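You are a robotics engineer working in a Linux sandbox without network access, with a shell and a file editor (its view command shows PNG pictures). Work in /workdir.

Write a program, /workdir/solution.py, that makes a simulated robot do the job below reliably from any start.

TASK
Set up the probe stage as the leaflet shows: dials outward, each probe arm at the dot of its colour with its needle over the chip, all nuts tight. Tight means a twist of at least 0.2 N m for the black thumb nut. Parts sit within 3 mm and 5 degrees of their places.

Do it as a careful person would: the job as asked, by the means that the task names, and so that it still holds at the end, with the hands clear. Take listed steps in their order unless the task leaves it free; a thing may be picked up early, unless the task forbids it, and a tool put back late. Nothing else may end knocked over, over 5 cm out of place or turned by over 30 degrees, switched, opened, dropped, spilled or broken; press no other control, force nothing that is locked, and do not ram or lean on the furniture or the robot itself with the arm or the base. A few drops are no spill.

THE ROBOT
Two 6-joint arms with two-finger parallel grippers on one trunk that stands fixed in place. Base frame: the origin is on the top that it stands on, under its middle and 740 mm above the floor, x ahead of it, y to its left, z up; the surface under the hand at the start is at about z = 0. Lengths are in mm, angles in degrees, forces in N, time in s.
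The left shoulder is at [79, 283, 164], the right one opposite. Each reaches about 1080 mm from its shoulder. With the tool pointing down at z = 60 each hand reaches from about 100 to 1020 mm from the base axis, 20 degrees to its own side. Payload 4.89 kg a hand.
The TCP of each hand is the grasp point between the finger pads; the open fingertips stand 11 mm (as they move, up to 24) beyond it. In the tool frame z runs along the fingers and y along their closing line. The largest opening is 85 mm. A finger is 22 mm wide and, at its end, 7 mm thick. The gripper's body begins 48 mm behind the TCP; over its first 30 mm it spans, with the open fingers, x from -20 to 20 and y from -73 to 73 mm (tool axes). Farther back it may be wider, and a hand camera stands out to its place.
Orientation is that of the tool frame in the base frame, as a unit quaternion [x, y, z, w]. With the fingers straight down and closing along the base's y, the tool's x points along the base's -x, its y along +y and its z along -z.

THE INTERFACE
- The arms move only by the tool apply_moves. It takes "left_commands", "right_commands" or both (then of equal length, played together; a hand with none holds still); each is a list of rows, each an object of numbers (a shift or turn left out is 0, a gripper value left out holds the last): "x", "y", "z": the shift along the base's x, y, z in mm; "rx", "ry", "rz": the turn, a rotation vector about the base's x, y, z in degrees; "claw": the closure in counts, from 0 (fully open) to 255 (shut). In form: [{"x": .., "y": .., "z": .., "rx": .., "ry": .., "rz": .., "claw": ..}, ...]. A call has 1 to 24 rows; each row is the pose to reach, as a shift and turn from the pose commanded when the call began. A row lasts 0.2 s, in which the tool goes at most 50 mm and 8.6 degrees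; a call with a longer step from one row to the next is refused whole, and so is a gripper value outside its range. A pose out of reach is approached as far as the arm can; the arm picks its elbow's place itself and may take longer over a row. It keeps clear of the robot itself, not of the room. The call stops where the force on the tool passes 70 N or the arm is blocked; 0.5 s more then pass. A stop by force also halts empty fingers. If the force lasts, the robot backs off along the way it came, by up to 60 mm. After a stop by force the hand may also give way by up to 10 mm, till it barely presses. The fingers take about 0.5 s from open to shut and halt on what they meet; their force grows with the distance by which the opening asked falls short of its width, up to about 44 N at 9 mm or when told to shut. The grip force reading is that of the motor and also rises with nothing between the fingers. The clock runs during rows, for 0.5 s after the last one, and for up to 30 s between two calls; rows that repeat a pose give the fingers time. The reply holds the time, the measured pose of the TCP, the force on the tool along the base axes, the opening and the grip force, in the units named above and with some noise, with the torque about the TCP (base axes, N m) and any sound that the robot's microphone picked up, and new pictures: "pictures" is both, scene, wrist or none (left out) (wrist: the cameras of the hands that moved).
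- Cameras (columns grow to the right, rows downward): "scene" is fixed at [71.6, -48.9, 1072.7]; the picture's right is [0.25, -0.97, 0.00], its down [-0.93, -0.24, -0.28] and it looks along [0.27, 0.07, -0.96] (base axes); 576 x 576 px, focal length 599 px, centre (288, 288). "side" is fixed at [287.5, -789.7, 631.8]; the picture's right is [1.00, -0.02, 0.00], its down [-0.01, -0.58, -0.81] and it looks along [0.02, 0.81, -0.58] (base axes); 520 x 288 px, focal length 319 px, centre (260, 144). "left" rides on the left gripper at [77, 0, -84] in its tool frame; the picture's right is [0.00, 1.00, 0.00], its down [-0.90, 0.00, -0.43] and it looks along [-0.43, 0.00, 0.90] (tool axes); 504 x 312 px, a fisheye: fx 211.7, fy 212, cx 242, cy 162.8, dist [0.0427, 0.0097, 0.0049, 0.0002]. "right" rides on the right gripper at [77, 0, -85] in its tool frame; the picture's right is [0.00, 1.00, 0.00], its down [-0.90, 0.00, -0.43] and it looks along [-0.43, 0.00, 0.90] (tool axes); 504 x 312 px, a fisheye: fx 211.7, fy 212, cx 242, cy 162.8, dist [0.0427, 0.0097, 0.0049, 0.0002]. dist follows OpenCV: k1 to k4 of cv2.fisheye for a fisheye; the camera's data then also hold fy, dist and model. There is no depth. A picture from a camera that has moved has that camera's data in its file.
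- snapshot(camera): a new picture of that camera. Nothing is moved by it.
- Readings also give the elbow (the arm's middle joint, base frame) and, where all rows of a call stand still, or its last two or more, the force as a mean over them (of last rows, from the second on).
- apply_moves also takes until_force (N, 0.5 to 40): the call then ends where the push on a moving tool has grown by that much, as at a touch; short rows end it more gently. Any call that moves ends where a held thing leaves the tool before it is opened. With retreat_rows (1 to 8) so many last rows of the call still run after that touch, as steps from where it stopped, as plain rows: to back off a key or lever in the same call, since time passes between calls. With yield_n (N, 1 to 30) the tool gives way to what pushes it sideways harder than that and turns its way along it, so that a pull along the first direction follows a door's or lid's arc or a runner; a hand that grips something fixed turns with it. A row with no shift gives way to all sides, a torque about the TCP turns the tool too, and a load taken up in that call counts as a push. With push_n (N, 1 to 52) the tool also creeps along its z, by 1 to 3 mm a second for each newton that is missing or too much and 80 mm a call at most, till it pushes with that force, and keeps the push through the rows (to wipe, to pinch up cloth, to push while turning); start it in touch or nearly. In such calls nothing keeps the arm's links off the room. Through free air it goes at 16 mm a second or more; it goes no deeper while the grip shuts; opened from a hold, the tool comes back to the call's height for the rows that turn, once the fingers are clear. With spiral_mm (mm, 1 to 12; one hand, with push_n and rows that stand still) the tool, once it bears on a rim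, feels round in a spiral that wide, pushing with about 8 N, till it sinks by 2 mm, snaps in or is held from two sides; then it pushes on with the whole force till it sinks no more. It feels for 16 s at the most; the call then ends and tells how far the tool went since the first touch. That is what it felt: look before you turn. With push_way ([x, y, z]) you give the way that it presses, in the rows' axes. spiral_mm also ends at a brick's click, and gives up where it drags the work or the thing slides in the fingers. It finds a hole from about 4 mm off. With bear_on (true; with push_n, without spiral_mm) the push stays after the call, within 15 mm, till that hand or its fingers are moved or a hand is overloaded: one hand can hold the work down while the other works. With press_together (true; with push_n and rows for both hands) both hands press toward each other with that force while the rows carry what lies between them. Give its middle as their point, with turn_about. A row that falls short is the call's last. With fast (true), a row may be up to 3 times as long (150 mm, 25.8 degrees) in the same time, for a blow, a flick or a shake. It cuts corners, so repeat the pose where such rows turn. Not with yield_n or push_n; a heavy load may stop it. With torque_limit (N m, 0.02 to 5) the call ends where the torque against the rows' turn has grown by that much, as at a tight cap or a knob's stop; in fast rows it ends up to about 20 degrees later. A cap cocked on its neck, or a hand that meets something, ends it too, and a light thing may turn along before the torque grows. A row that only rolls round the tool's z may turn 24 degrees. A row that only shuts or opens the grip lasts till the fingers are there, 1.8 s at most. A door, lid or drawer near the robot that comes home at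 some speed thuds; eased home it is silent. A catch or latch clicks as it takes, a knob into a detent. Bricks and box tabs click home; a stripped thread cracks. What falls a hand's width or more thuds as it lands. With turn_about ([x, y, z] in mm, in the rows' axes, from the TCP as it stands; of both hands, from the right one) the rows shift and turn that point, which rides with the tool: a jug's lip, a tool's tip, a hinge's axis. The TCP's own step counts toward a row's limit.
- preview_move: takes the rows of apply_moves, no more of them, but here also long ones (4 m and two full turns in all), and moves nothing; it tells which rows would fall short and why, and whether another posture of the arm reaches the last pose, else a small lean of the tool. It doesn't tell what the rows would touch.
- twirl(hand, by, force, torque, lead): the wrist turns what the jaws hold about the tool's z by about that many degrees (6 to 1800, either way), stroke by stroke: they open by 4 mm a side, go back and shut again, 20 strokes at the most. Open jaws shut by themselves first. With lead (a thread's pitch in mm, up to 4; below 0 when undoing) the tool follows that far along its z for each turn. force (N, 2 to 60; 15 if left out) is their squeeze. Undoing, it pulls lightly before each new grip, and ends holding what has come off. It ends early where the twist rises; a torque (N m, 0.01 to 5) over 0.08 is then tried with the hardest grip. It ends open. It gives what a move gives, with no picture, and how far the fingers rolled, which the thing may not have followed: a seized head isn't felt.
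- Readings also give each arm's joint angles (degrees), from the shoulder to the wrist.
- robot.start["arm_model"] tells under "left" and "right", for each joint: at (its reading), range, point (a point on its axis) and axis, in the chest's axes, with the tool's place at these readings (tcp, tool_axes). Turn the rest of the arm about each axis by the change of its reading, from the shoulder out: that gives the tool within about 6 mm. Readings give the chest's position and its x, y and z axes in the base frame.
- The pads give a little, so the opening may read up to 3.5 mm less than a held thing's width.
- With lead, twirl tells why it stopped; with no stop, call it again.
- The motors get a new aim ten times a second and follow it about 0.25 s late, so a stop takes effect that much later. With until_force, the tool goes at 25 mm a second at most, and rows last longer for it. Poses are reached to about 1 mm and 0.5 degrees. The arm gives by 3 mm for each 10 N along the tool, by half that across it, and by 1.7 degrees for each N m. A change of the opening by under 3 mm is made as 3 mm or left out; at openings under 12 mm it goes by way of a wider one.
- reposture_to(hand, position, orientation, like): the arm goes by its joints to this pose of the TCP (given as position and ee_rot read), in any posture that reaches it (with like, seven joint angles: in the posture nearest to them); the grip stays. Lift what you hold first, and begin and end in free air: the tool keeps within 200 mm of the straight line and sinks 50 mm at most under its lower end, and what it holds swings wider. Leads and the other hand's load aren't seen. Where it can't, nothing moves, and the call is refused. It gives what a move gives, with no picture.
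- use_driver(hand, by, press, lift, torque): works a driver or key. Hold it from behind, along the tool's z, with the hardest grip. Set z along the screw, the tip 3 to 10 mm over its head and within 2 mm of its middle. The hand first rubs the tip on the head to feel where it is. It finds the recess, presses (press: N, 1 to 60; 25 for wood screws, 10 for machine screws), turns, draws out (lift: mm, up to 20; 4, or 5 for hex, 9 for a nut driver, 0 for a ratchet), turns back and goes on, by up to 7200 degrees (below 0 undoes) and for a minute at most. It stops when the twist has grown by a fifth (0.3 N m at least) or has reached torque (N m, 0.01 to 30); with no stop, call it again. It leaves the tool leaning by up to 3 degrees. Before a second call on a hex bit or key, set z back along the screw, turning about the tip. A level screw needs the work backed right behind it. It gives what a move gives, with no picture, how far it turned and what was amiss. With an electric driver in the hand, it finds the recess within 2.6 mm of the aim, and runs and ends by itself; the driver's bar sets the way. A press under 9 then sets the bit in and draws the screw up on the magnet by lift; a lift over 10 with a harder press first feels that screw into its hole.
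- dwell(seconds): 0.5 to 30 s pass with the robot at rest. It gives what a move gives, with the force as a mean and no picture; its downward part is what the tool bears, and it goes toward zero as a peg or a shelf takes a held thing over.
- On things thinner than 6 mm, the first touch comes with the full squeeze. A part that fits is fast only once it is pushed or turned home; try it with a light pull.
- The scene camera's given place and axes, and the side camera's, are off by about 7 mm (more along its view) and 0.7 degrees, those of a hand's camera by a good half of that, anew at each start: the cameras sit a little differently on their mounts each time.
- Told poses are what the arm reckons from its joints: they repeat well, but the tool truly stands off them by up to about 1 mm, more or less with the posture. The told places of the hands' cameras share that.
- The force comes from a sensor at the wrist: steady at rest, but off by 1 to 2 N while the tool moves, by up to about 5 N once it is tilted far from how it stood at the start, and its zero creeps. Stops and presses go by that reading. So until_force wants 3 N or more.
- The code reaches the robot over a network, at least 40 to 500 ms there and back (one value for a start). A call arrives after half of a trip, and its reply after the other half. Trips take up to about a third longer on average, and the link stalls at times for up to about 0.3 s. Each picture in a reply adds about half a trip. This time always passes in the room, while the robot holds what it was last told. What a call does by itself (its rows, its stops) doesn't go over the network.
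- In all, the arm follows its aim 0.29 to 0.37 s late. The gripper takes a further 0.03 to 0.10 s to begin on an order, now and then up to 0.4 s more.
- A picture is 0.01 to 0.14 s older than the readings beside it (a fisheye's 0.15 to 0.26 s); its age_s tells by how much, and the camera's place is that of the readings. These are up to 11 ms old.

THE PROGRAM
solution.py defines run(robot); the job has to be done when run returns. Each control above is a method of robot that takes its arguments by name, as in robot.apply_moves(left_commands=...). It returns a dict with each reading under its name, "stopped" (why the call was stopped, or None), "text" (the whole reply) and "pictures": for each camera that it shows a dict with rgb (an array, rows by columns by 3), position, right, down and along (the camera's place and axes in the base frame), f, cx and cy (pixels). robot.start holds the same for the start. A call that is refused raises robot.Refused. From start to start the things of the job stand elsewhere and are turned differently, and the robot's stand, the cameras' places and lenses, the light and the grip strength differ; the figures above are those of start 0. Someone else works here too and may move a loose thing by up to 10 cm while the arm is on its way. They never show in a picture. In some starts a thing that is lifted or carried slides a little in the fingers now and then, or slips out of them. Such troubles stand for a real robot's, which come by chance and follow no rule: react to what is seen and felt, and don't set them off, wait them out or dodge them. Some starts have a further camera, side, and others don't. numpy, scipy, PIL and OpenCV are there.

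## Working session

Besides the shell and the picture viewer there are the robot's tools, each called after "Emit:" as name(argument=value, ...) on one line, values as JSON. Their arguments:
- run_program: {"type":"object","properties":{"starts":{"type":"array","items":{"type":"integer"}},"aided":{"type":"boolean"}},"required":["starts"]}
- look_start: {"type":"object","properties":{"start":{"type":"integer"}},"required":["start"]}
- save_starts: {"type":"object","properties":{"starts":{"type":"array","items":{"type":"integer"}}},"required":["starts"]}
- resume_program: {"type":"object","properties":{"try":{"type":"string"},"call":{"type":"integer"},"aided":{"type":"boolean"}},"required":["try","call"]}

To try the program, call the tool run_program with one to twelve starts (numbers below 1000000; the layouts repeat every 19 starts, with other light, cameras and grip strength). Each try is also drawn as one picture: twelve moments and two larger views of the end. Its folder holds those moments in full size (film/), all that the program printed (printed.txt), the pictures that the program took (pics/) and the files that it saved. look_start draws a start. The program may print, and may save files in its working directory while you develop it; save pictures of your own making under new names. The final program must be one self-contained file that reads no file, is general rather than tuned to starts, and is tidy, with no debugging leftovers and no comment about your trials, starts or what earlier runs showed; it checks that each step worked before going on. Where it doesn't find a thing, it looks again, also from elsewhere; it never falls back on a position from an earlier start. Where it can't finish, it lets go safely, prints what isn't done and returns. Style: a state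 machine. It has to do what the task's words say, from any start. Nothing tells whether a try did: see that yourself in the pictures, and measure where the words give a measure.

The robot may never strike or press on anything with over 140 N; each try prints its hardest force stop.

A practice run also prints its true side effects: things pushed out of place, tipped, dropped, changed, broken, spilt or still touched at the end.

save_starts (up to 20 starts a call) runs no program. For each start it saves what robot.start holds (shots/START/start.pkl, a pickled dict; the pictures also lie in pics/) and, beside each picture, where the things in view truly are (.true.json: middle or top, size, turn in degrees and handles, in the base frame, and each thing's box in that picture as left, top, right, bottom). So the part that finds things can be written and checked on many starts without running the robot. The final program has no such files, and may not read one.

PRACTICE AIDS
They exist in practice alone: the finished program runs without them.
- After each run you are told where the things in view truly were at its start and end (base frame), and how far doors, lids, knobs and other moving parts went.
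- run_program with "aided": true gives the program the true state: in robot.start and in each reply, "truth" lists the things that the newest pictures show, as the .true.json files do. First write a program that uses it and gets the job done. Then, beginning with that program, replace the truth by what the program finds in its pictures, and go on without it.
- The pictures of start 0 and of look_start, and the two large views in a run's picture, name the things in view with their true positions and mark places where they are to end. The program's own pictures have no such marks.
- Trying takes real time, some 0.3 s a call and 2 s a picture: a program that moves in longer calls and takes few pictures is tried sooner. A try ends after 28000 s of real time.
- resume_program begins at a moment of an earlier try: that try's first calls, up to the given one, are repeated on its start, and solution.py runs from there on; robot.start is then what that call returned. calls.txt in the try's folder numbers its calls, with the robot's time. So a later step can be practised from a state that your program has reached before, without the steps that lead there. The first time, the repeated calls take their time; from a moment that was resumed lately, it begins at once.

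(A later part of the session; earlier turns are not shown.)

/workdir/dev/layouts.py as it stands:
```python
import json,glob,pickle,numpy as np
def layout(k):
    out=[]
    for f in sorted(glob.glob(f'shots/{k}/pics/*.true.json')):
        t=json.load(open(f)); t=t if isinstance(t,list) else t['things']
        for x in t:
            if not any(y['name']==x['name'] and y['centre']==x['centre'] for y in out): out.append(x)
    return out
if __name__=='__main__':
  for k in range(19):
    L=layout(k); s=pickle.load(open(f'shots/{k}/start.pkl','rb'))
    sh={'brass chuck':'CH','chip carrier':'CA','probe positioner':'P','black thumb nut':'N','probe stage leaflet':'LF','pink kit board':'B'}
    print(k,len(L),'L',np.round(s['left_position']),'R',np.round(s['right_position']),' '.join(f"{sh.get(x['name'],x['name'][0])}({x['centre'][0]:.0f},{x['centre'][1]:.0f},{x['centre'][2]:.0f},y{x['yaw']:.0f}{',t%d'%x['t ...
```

```bash
cd /workdir; ls runs/005_start1 runs/005_start1/film | head -40; cat dev/e5.py; cat runs/005_start1/printed.txt | head -70; python3 dev/layouts.py
```

```text
runs/005_start1:
calls.txt
film
film.png
pics
printed.txt
shots.pkl
solution.py

runs/005_start1/film:
00_0s.png
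01_11s.png
02_30s.png
03_42s.png
04_53s.png
05_65s.png
06_82s.png
07_94s.png
08_106s.png
09_119s.png
10_275s.png
11_303s.png
def cl(o): return int(round(np.clip((85.2-o)/85.2*255,0,255)))
def show(x,h,tag):
    l=x.last; print(tag,round(time.time()-T0),l['clock'],l[h+'_position'],'q7',l[h+'_joint angles'][6],'F',l[h+'_force'],'T',l[h+'_ft_torque'],'o',l[h+'_opening'],l[h+'_gripper_force'],[t[:150] for t in l['text'].split('\n') if not t.startswith(('left_','right_','chest','clock')) and 'joints allow' not in t])
T0=time.time()
def run(robot):
    x=X(robot); h='right'
    def roll(by,claw=None,dz=0,step=23.5,**kw):
        n=int(math.ceil(abs(by)/step)); rows=[{'rz':-by*(i+1)/n,'z':dz*(i+1)/n} for i in range(n)]
        try: x.last=robot.apply_moves(right_commands=rows,**kw)
        except robot.Refused as e:
            print('refused',e); return roll(by,claw,0,step,**kw) if dz else None
        x.sync(h)
    q=lambda:x.last[h+'_joint angles'][6]
    show(x,h,'start')
    x.last=robot.apply_moves(right_commands=[{'z':-0.8}]); show(x,h,'press')
    roll(165-q(),dz=-.5,torque_limit=0.15); show(x,h,'first')
    for i in range(8):
        x.claw(h,cl(38)); show(x,h,'open')
        roll(-165-q(),step=23.5 if i<2 else 60,**({} if i<2 else {'fast':True})); show(x,h,'back')
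        x.claw(h,255); show(x,h,'shut')
        roll(165-q(),dz=-1.15,torque_limit=0.15); show(x,h,'turn')
        if x.last['stopped']: break
    x.last=robot.dwell(seconds=.5); show(x,h,'dwell')
    x.last=robot.twirl(hand=h,by=120,force=30,torque=0.4,lead=1.25); show(x,h,'twirl'); x.sync(h)
    x.claw(h,255); show(x,h,'shut')
    for i in range(6):
        roll(.5); show(x,h,'probe')
    x.claw(h,cl(38)); x.go(h,x.cmd[h][0]+[0,0,60]); x.snap(h,'end')
    for t in x.shots[-1]['read']['truth']:
        if t['centre'][2]>50: print(t)
claw 20 5.6 [450.4, 399.6, 249.5] F [0.5, -0.2, -0.1] T [0.05, 0.05, 0.0] o 78.5 0.1 None []
claw 60 7.1 [450.4, 399.6, 249.4] F [0.4, -0.3, -0.2] T [0.08, 0.06, 0.0] o 65.3 0.1 None []
claw 100 8.4 [450.4, 399.6, 249.5] F [0.7, -0.3, -0.1] T [0.07, 0.09, 0.0] o 52.5 0.0 None []
claw 140 9.7 [450.4, 399.6, 249.4] F [0.4, -0.3, -0.1] T [0.07, 0.06, 0.0] o 38.3 0.0 None []
claw 180 11.0 [450.4, 399.6, 249.4] F [0.3, -0.2, -0.1] T [0.06, 0.03, 0.0] o 25.1 0.2 None []
claw 200 12.3 [450.4, 399.6, 249.4] F [0.6, -0.2, -0.1] T [0.07, 0.07, 0.0] o 18.5 0.1 None []
claw 220 13.7 [450.4, 399.6, 249.4] F [0.5, -0.2, -0.1] T [0.07, 0.06, -0.01] o 11.2 0.0 None []
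claw 235 15.0 [450.5, 399.6, 249.4] F [0.5, -0.2, 0.0] T [0.07, 0.07, 0.0] o 6.3 0.1 None []
claw 255 16.3 [450.5, 399.6, 249.4] F [0.5, -0.2, 0.1] T [0.07, 0.07, 0.01] o 0.0 22.1 None []
claw 0 18.0 [450.5, 399.6, 249.3] F [0.4, -0.2, -0.1] T [0.07, 0.06, 0.0] o 85.1 0.0 None []
at 22.8 [354.7, 360.7, 32.8] F [0.2, -0.3, 0.1] T [0.05, 0.03, -0.01] o 68.3 0.2 None []
grip 25.0 [354.5, 360.7, 32.9] F [0.3, 0.1, 0.1] T [0.01, 0.04, 0.0] o 53.5 26.2 None []
lift 26.9 [354.4, 360.2, 150.0] F [0.1, -0.6, -2.9] T [0.1, -0.01, -0.02] o 53.5 26.3 None []
above 31.3 [272.7, -9.5, 63.7] F [0.6, -0.2, -2.7] T [0.06, 0.08, 0.01] o 53.5 26.6 None []
STOP stopped in row 5 (left hand): the force on the tool changed by as much as was asked; the commanded pose now lies on the row's line, as far along as the tool got
down (want 50.1) 33.7 [272.8, -9.5, 50.6] F [1.1, 0.0, -2.5] T [0.04, 0.14, 0.0] o 53.5 26.5 stopped in row 5 (left hand): the force on the tool changed by as much as was asked; the commanded pose now lies on the row's line, as far along as the tool got ["stopped in row 5 (left hand): the force on the tool changed by as much as was asked; the commanded pose now lies on the row's line, as far along as the tool got"]
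rel 35.4 [272.8, -9.6, 50.8] F [0.9, 0.0, 0.3] T [0.02, 0.11, -0.01] o 64.7 0.0 None []
at 44.9 [453.8, -260.0, 37.5] F [0.0, 0.0, 0.3] T [0.01, 0.01, 0.0] o 50.2 0.0 None []
grip 47.2 [453.8, -260.0, 37.7] F [0.0, 0.0, 0.7] T [0.02, -0.02, 0.0] o 36.0 26.9 None []
lift 49.1 [453.2, -260.1, 149.5] F [-0.1, -0.1, -0.3] T [0.02, -0.02, -0.01] o 36.0 27.1 None []
above 52.9 [272.8, -10.3, 78.6] F [-0.1, -0.1, -0.1] T [0.03, -0.03, 0.01] o 36.0 26.2 None []
STOP stopped in row 4 (right hand): the force on the tool changed by as much as was asked; the commanded pose now lies on the row's line, as far along as the tool got
down (want 66.8) 55.0 [273.1, -10.0, 67.6] F [0.1, 0.1, 1.0] T [0.02, 0.01, 0.01] o 36.0 26.9 stopped in row 4 (right hand): the force on the tool changed by as much as was asked; the commanded pose now lies on the row's line, as far along as the tool got ["stopped in row 4 (right hand): the force on the tool changed by as much as was asked; the commanded pose now lies on the row's line, as far along as the tool got"]
rel 56.7 [273.0, -10.0, 67.6] F [-0.1, -0.3, 0.4] T [0.03, -0.02, 0.01] o 46.5 0.1 None []
at 67.8 [305.7, 179.4, 47.9] F [0.4, -0.3, 1.0] T [0.06, 0.05, 0.0] o 41.6 0.1 None []
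grip 70.5 [305.8, 179.5, 47.9] F [-0.9, 0.1, 3.7] T [0.19, 0.02, 0.02] o 28.1 27.7 None []
lift 72.4 [305.5, 179.4, 149.4] F [0.2, -0.7, -1.7] T [0.11, 0.0, -0.03] o 28.1 26.4 None []
above 75.5 [316.6, 59.0, 125.4] F [0.2, -0.6, -0.8] T [0.11, 0.01, 0.0] o 28.1 26.6 None []
STOP stopped in row 16 (left hand): the force on the tool changed by as much as was asked; the commanded pose now lies on the row's line, as far along as the tool got
down (want 65.6) 80.0 [316.6, 58.8, 65.8] F [0.2, -0.1, 1.0] T [0.01, 0.07, 0.0] o 28.1 27.6 stopped in row 16 (left hand): the force on the tool changed by as much as was asked; the commanded pose now lies on the row's line, as far along as the tool got ["stopped in row 16 (left hand): the force on the tool changed by as much as was asked; the commanded pose now lies on the row's line, as far along as the tool got"]
rel 81.8 [316.6, 58.8, 65.7] F [0.1, -0.1, 0.3] T [0.03, 0.01, -0.01] o 37.6 0.1 None []
at 88.5 [249.1, 229.9, 45.2] F [0.6, -0.2, 0.7] T [0.04, 0.07, -0.02] o 25.7 0.1 None []
grip 90.2 [249.1, 229.9, 45.3] F [0.6, -0.4, 0.6] T [0.07, 0.08, -0.02] o 11.9 26.7 None []
lift 92.0 [249.3, 229.9, 150.1] F [1.3, -0.6, -0.3] T [0.09, 0.18, -0.03] o 11.9 26.7 None []
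above 95.2 [316.3, 59.8, 115.0] F [0.2, -0.4, -0.5] T [0.1, 0.02, -0.02] o 11.9 26.7 None []
STOP stopped in row 9 (left hand): the force on the tool changed by as much as was asked; the commanded pose now lies on the row's line, as far along as the tool got
down (want 85.2) 98.5 [316.6, 59.6, 85.2] F [0.6, -0.6, 1.0] T [0.09, 0.06, -0.03] o 11.9 26.7 stopped in row 9 (left hand): the force on the tool changed by as much as was asked; the commanded pose now lies on the row's line, as far along as the tool got ["stopped in row 9 (left hand): the force on the tool changed by as much as was asked; the commanded pose now lies on the row's line, as far along as the tool got"]
rel 100.2 [316.6, 59.6, 85.1] F [0.3, -0.5, 0.3] T [0.11, 0.02, -0.03] o 22.4 0.0 None []
at 110.8 [320.9, -358.2, 37.2] F [-0.2, -0.5, 0.6] T [0.09, -0.04, 0.0] o 40.3 0.0 None []
grip 112.5 [320.9, -358.2, 37.3] F [-0.1, -0.3, 0.6] T [0.06, -0.02, 0.01] o 25.7 26.8 None []
lift 114.4 [321.1, -358.3, 150.6] F [0.0, -0.3, -0.1] T [0.05, 0.0, -0.02] o 25.7 27.1 None []
above 118.8 [315.5, 58.5, 115.1] F [-0.1, -0.4, 0.6] T [0.07, -0.02, 0.01] o 25.7 26.5 None []
STOP stopped in row 5 (right hand): the force on the tool changed by as much as was asked; the commanded pose now lies on the row's line, as far along as the tool got
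down (want 96.7) 121.0 [315.5, 58.6, 103.3] F [-0.5, -0.3, 0.9] T [0.05, -0.09, 0.0] o 25.7 27.2 stopped in row 5 (right hand): the force on the tool changed by as much as was asked; the commanded pose now lies on the row's line, as far along as the tool got ["stopped in row 5 (right hand): the force on the tool changed by as much as was asked; the commanded pose now lies on the row's line, as far along as the tool got"]
twirl 172.2 [316.4, 60.2, 100.7] F [-0.1, 0.0, 0.3] T [0.02, -0.03, 0.0] o 38.3 0.0 None ['fingers rolled: 720.0', 'strokes: 6']
twirl 224.2 [315.8, 59.7, 98.3] F [-0.1, -0.4, -0.1] T [0.07, -0.01, 0.01] o 38.0 0.0 None ['fingers rolled: 720.0', 'strokes: 6']
twirl 275.3 [315.8, 60.1, 95.8] F [0.0, -0.3, -0.1] T [0.05, -0.02, -0.02] o 38.0 0.1 None ['fingers rolled: 720.0', 'strokes: 6']
twirl 288.9 [316.0, 59.9, 95.8] F [0.1, -0.1, -0.1] T [0.02, 0.02, -0.01] o 38.0 0.0 the twist at the wrist rose to the torque asked for ['fingers rolled: 9.0', 'strokes: 2', 'stopped: the twist at the wrist rose to the torque asked for']
twirl 301.2 [316.2, 60.0, 95.9] F [0.2, -0.7, 0.2] T [0.11, 0.02, -0.01] o 38.0 0.0 the twist at the wrist rose to the torque asked for ['fingers rolled: 0.0', 'strokes: 2', 'stopped: the twist at the wrist rose to the torque asked for']
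{'name': 'brass chuck', 'centre': [272.0, -10.0, 34.0], 'size': [54.0, 54.0, 16.0], 'yaw': 75.0, 'tilt': 0, 'foot_top_z': [26.0, 42.0]}
{'name': 'chip carrier', 'centre': [273.0, -10.0, 46.0], 'size': [36.0, 36.0, 15.0], 'yaw': 0.0, 'tilt': 0, 'foot_top_z': [38.0, 53.0]}
{'name': 'probe positioner', 'centre': [320.0, 65.0, 43.0], 'size': [57.0, 28.0, 34.0], 'yaw': 58.0, 'tilt': 0, 'foot_top_z': [26.0, 60.0]}
{'name': 'red probe arm', 'centre': [250.0, -223.0, 21.0], 'size': [98.0, 12.0, 15.0], 'yaw': -90.0, 'tilt': 0, 'foot_top_z': [13.0, 28.0]}
{'name': 'probe positioner', 'centre': [266.0, -411.0, 21.0], 'size': [57.0, 28.0, 34.0], 'yaw': -108.0, 'tilt': 12, 'foot_top_z': [-3.0, 44.0]}
{'name': 'blue probe arm', 'centre': [197.0, 203.0, 21.0], 'size': [98.0, 12.0, 15.0], 'yaw': 90.0, 'tilt': 0, 'foot_top_z': [13.0, 28.0]}
{'name': 'probe positioner', 'centre': [306.0, 276.0, 25.0], 'size': [57.0, 28.0, 34.0], 'yaw': 90.0, 'tilt': 0, 'foot_top_z': [8.0, 42.0]}
{'name': 'yellow probe arm', 'centre': [151.0, -238.0, 9.0], 'size': [98.0, 12.0, 15.0], 'yaw': -124.0, 'tilt': 90, 'foot_top_z': [0.0, 17.0]}
{'name': 'probe positioner', 'centre': [23.0, -111.0, 17.0], 'size': [57.0, 28.0, 34.0], 'yaw': 49.0, 'tilt': 0, 'foot_top_z': [0.0, 34.0]}
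{'name': 'green probe arm', 'centre': [302.0, 37.0, 60.0], 'size': [98.0, 12.0, 15.0], 'yaw': 58.0, 'tilt': 0, 'foot_top_z': [53.0, 68.0]}
{'name': 'black thumb nut', 'centre': [167.0, -331.0, 15.0], 'size': [26.0, 25.0, 14.0], 'yaw': 5.0, 'tilt': 0, 'foot_top_z': [8.0, 22.0]}
{'name': 'black thumb nut', 'centre': [244.0, 288.0, 15.0], 'size': [26.0, 25.0, 14.0], 'yaw': -139.0, 'tilt': 0, 'foot_top_z': [8.0, 22.0]}
{'name': 'black thumb nut', 'centre': [316.0, 60.0, 75.0], 'size': [26.0, 25.0, 14.0], 'yaw': 139.0, 'tilt': 0, 'foot_top_z': [68.0, 82.0]}
{'name': 'black thumb nut', 'centre': [130.0, 153.0, 7.0], 'size': [26.0, 25.0, 14.0], 'yaw': -68.0, 'tilt': 0, 'foot_top_z': [0.0, 14.0]}
{'name': 'probe stage', 'centre': [273.0, -10.0, 44.0], 'size': [260.0, 190.0, 72.0], 'yaw': -90.0, 'tilt': 0, 'foot_top_z': [8.0, 80.0]}
{'name': 'pink kit board', 'centre': [325.0, -10.0, 8.0], 'size': [760.0, 320.0, 16.0], 'yaw': -90.0, 'tilt': 0, 'foot_top_z': [0.0, 16.0]}
409.5498433113098 303.0
0 16 L [526. 351. 323.] R [ 537. -158.  334.] B(325,-10,8,y-90) CA(462,-235,16,y3) CH(409,230,16,y-142) LF(603,-9,133,y-88) N(89,-244,7,y-162) N(288,291,15,y13) N(226,-328,15,y93) N(64,287,7,y88) P(190,347,25,y-89) P(340,-362,25,y34) P(335,358,25,y89) P(104,-144,17,y-121) r(250,-223,21,y-90) b(94,165,6,y64) y(172,-238,14,y76,t90) g(225,221,14,y-93)
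1 16 L [659. 356. 314.] R [ 544. -136.  262.] B(325,-10,8,y-90) CA(454,-260,16,y-2) CH(355,360,16,y74) LF(609,89,133,y-89) N(167,-331,15,y5) N(244,288,15,y-139) N(322,-358,15,y98) N(130,153,7,y-68) P(306,187,25,y90) P(266,-411,21,y-108,t13) P(306,277,25,y90) P(23,-111,17,y49) r(250,-223,21,y-90) b(197,203,21,y90) y(154,-240,11,y-121,t138) g(250,203,21,y90)
2 16 L [572. 314. 289.] R [ 590. -184.  286.] B(325,-10,8,y-90) CA(380,-313,16,y82) CH(467,253,16,y-93) LF(590,-10,133,y-90) N(199,-288,15,y-118) N(251,305,15,y-90) N(288,-285,15,y-66) N(71,176,7,y41) P(29,96,17,y-23) P(296,-396,24,y113,t14) P(316,178,25,y-120) P(4,-121,17,y-136) r(310,-202,14,y76) b(197,203,21,y90) y(206,-207,15,y67) g(231,190,14,y109,t90)
3 15 L [578. 329. 281.] R [ 653. -282.  281.] CA(441,-303,16,y-118) CH(426,285,16,y-165) LF(603,-17,133,y-92) N(193,-361,15,y-73) N(239,283,15,y90) N(251,-325,15,y-90) N(28,213,7,y-79) P(270,389,21,y-11,t18) P(144,-314,17,y73) P(336,312,25,y-146) P(319,-383,25,y-105) r(231,-203,18,y-147,t7) b(143,247,10,y157,t6) y(92,-176,6,y-37) g(250,203,21,y90)
4 16 L [529. 362. 332.] R [ 546. -132.  328.] B(325,-10,8,y-90) CA(349,-278,16,y-42) CH(439,228,16,y-46) LF(604,0,133,y-89) N(194,-325,15,y-90) N(199,320,15,y-88) N(284,-366,15,y147) N(109,255,7,y-37) P(177,182,25,y57) P(103,-139,17,y-72) P(254,367,25,y16) P(343,-368,25,y-57) r(236,-205,14,y-10) b(87,177,6,y-44) y(113,-300,6,y47) g(230,223,14,y97)
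5 16 L [664. 295. 274.] R [ 532. -178.  337.] B(325,-10,8,y-90) CA(424,-332,16,y-168) CH(344,220,16,y25) LF(612,-45,133,y-90) N(79,-305,7,y41) N(332,368,15,y-120) N(264,-356,15,y-6) N(194,305,15,y-90) P(74,-58,17,y9) P(83,-142,17,y69) P(23,274,17,y145) P(315,-192,25,y149) r(250,-223,21,y-90) b(130,252,10,y-10,t4) y(174,-221,21,y-18) g(250,203,21,y90)
6 16 L [322. 729. 317.] R [558. -66. 261.] B(325,90,8,y-90) CA(401,-248,16,y81) CH(420,312,16,y102) LF(592,93,133,y-90) N(72,-238,7,y97) N(322,466,15,y145) N(245,-244,15,y75) N(184,460,15,y-165) P(79,96,17,y-143) P(314,-124,25,y87) P(145,301,21,y118,t13) P(306,-197,25,y-90) r(250,-123,21,y-90) b(170,360,15,y179,t90) y(197,-123,21,y-90) g(287,330,14,y-1)
7 16 L [474. -14. 265.] R [ 198. -770.  257.] B(325,-110,8,y-90) CA(355,-431,16,y-167) CH(436,161,16,y98) LF(590,-110,133,y-90) N(157,-471,10,y-71,t38) N(256,244,15,y-173) N(257,-384,15,y-173) N(173,256,15,y-148) P(74,-124,17,y151) P(227,-474,25,y-11) P(99,-47,17,y37) P(306,-396,25,y-90) r(302,-310,14,y-48) b(92,143,6,y32) y(201,-275,14,y-166) g(250,103,21,y90)
8 15 L [490. 356. 334.] R [ 660. -215.  274.] CA(378,-346,16,y119) CH(405,321,16,y-175) LF(599,71,133,y-88) N(198,-346,15,y-160) N(250,344,15,y55) N(294,-379,15,y-159) N(158,327,12,y160,t53) P(26,236,17,y72) P(198,-415,14,y1,t90) P(316,359,25,y-170) P(333,-229,25,y101) r(260,-242,25,y99,t15) b(127,199,6,y110,t90) y(160,-288,10,y173,t6) g(255,228,21,y-87)
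9 16 L [661. 453. 301.] R [ 544. -132.  334.] B(325,-10,8,y-90) CA(398,-283,16,y123) CH(429,313,16,y-114) LF(610,-15,133,y-91) N(166,-374,15,y101) N(284,264,15,y80) N(333,-373,15,y-16) N(158,331,11,y64,t44) P(327,346,25,y134) P(107,16,17,y-124) P(235,361,25,y-27) P(282,-326,25,y97) r(269,-216,14,y-90) b(128,199,6,y-115) y(176,-253,14,y103,t6) g(250,203,21,y90)
10 16 L [560. 386. 303.] R [ 532. -175.  306.] B(325,-10,8,y-90) CA(420,-323,16,y126) CH(372,308,16,y1) LF(600,8,133,y-89) N(210,-354,15,y8) N(180,376,12,y139,t48) N(251,-325,15,y-90) N(69,173,7,y144) P(73,92,17,y-78) P(86,-85,17,y180) P(285,316,25,y45) P(311,-350,25,y21) r(265,-281,14,y179,t90) b(150,192,10,y56,t8) y(130,-207,6,y-122) g(250,222,25,y-94,t15)
11 16 L [347. 717. 306.] R [474. -33. 300.] B(325,90,8,y-90) CA(392,-201,16,y-93) CH(445,330,16,y154) LF(597,108,133,y-91) N(183,-208,15,y114) N(251,405,15,y-90) N(239,-280,15,y62) N(120,324,7,y-5) P(317,472,25,y-118,t16) P(103,-20,17,y-104) P(27,195,17,y103) P(181,-290,25,y-102) r(250,-123,21,y-90) b(197,303,21,y90) y(123,-135,6,y48,t90) g(229,313,14,y-89)
12 16 L [518. 216. 342.] R [ 620. -236.  249.] B(325,-10,8,y-90) CA(389,-336,16,y1) CH(452,258,16,y-122) LF(625,47,133,y-89) N(168,-362,15,y-179) N(213,354,15,y152) N(252,-399,9,y94,t15) N(155,341,9,y4,t14) P(109,-66,17,y-5) P(107,-184,17,y-173) P(328,344,25,y-78) P(19,-158,17,y-163) r(249,-269,17,y-90,t6) b(158,198,8,y103,t90) y(197,-223,21,y-90) g(300,204,14,y-37)
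13 16 L [584. 318. 340.] R [ 547. -126.  293.] B(325,-10,8,y-90) CA(392,-323,16,y31) CH(451,292,16,y-79) LF(607,-5,133,y-89) N(50,-160,7,y-165) N(308,344,15,y23) N(219,-346,15,y168) N(68,237,7,y150) P(312,168,25,y96) P(302,-273,25,y149) P(246,317,25,y60) P(280,-378,25,y-144) r(250,-223,21,y-90) b(138,270,6,y-88) y(197,-223,21,y-90) g(250,203,21,y90)
14 16 L [520. 369. 300.] R [ 536. -162.  345.] B(325,-10,8,y-90) CA(423,-306,16,y154) CH(464,259,16,y-29) LF(613,-22,133,y-90) N(119,-236,7,y-84) N(302,289,15,y-147) N(310,-305,15,y-136) N(228,316,15,y-34) P(306,187,25,y90) P(38,-163,17,y134) P(221,384,22,y151,t16) P(269,-387,25,y-160) r(250,-223,21,y-90) b(146,184,10,y139,t6) y(197,-223,21,y-90) g(253,209,22,y-119,t11)
15 16 L [551. 103. 256.] R [ 229. -751.  338.] B(325,-110,8,y-90) CA(459,-366,16,y-123) CH(385,225,16,y16) LF(605,-32,133,y-91) N(167,-479,15,y137) N(228,187,15,y-124) N(281,-475,15,y-164) N(89,221,7,y-177) P(24,-108,17,y-141) P(317,-352,25,y-89) P(148,200,17,y-95) P(230,-454,25,y-75) r(236,-317,14,y-124) b(138,104,6,y-104) y(104,-313,6,y-32) g(302,84,14,y87)
16 16 L [527. 192. 280.] R [ 608. -254.  356.] B(325,-10,8,y-90) CA(452,-287,16,y-173) CH(373,262,16,y22) LF(590,19,133,y-90) N(178,-373,15,y-143) N(289,293,15,y-20) N(299,-328,15,y-155) N(190,282,15,y-87) P(84,77,17,y92) P(82,-52,17,y-81) P(43,155,17,y-102) P(9,-132,17,y-157) r(250,-223,21,y-90) b(197,203,21,y90) y(118,-300,6,y-165) g(250,203,21,y90)
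17 16 L [635. 394. 348.] R [553. -97. 326.] B(325,-10,8,y-90) CA(454,-264,16,y-164) CH(375,316,16,y-33) LF(608,30,133,y-88) N(179,-380,15,y-21) N(231,289,15,y-127) N(294,-377,15,y36) N(59,214,7,y175) P(328,179,25,y-39) P(290,-280,25,y108) P(278,350,25,y-16) P(103,21,17,y170) r(231,-234,14,y88) b(145,144,6,y-77) y(155,-246,10,y-112,t6) g(250,203,21,y90)
18 15 L [590. 294. 289.] R [ 615. -286.  273.] CA(408,-324,16,y31) CH(377,230,16,y-90) LF(599,-29,133,y-90) N(155,-271,9,y20,t14) N(257,333,15,y-136) N(244,-399,9,y156,t16) N(104,320,7,y85) P(104,30,17,y-178) P(110,-64,17,y48) P(209,335,25,y91) P(324,-340,25,y-121) r(250,-223,21,y-90) b(80,222,6,y2) y(197,-223,21,y-90) g(266,203,14,y-88)
```

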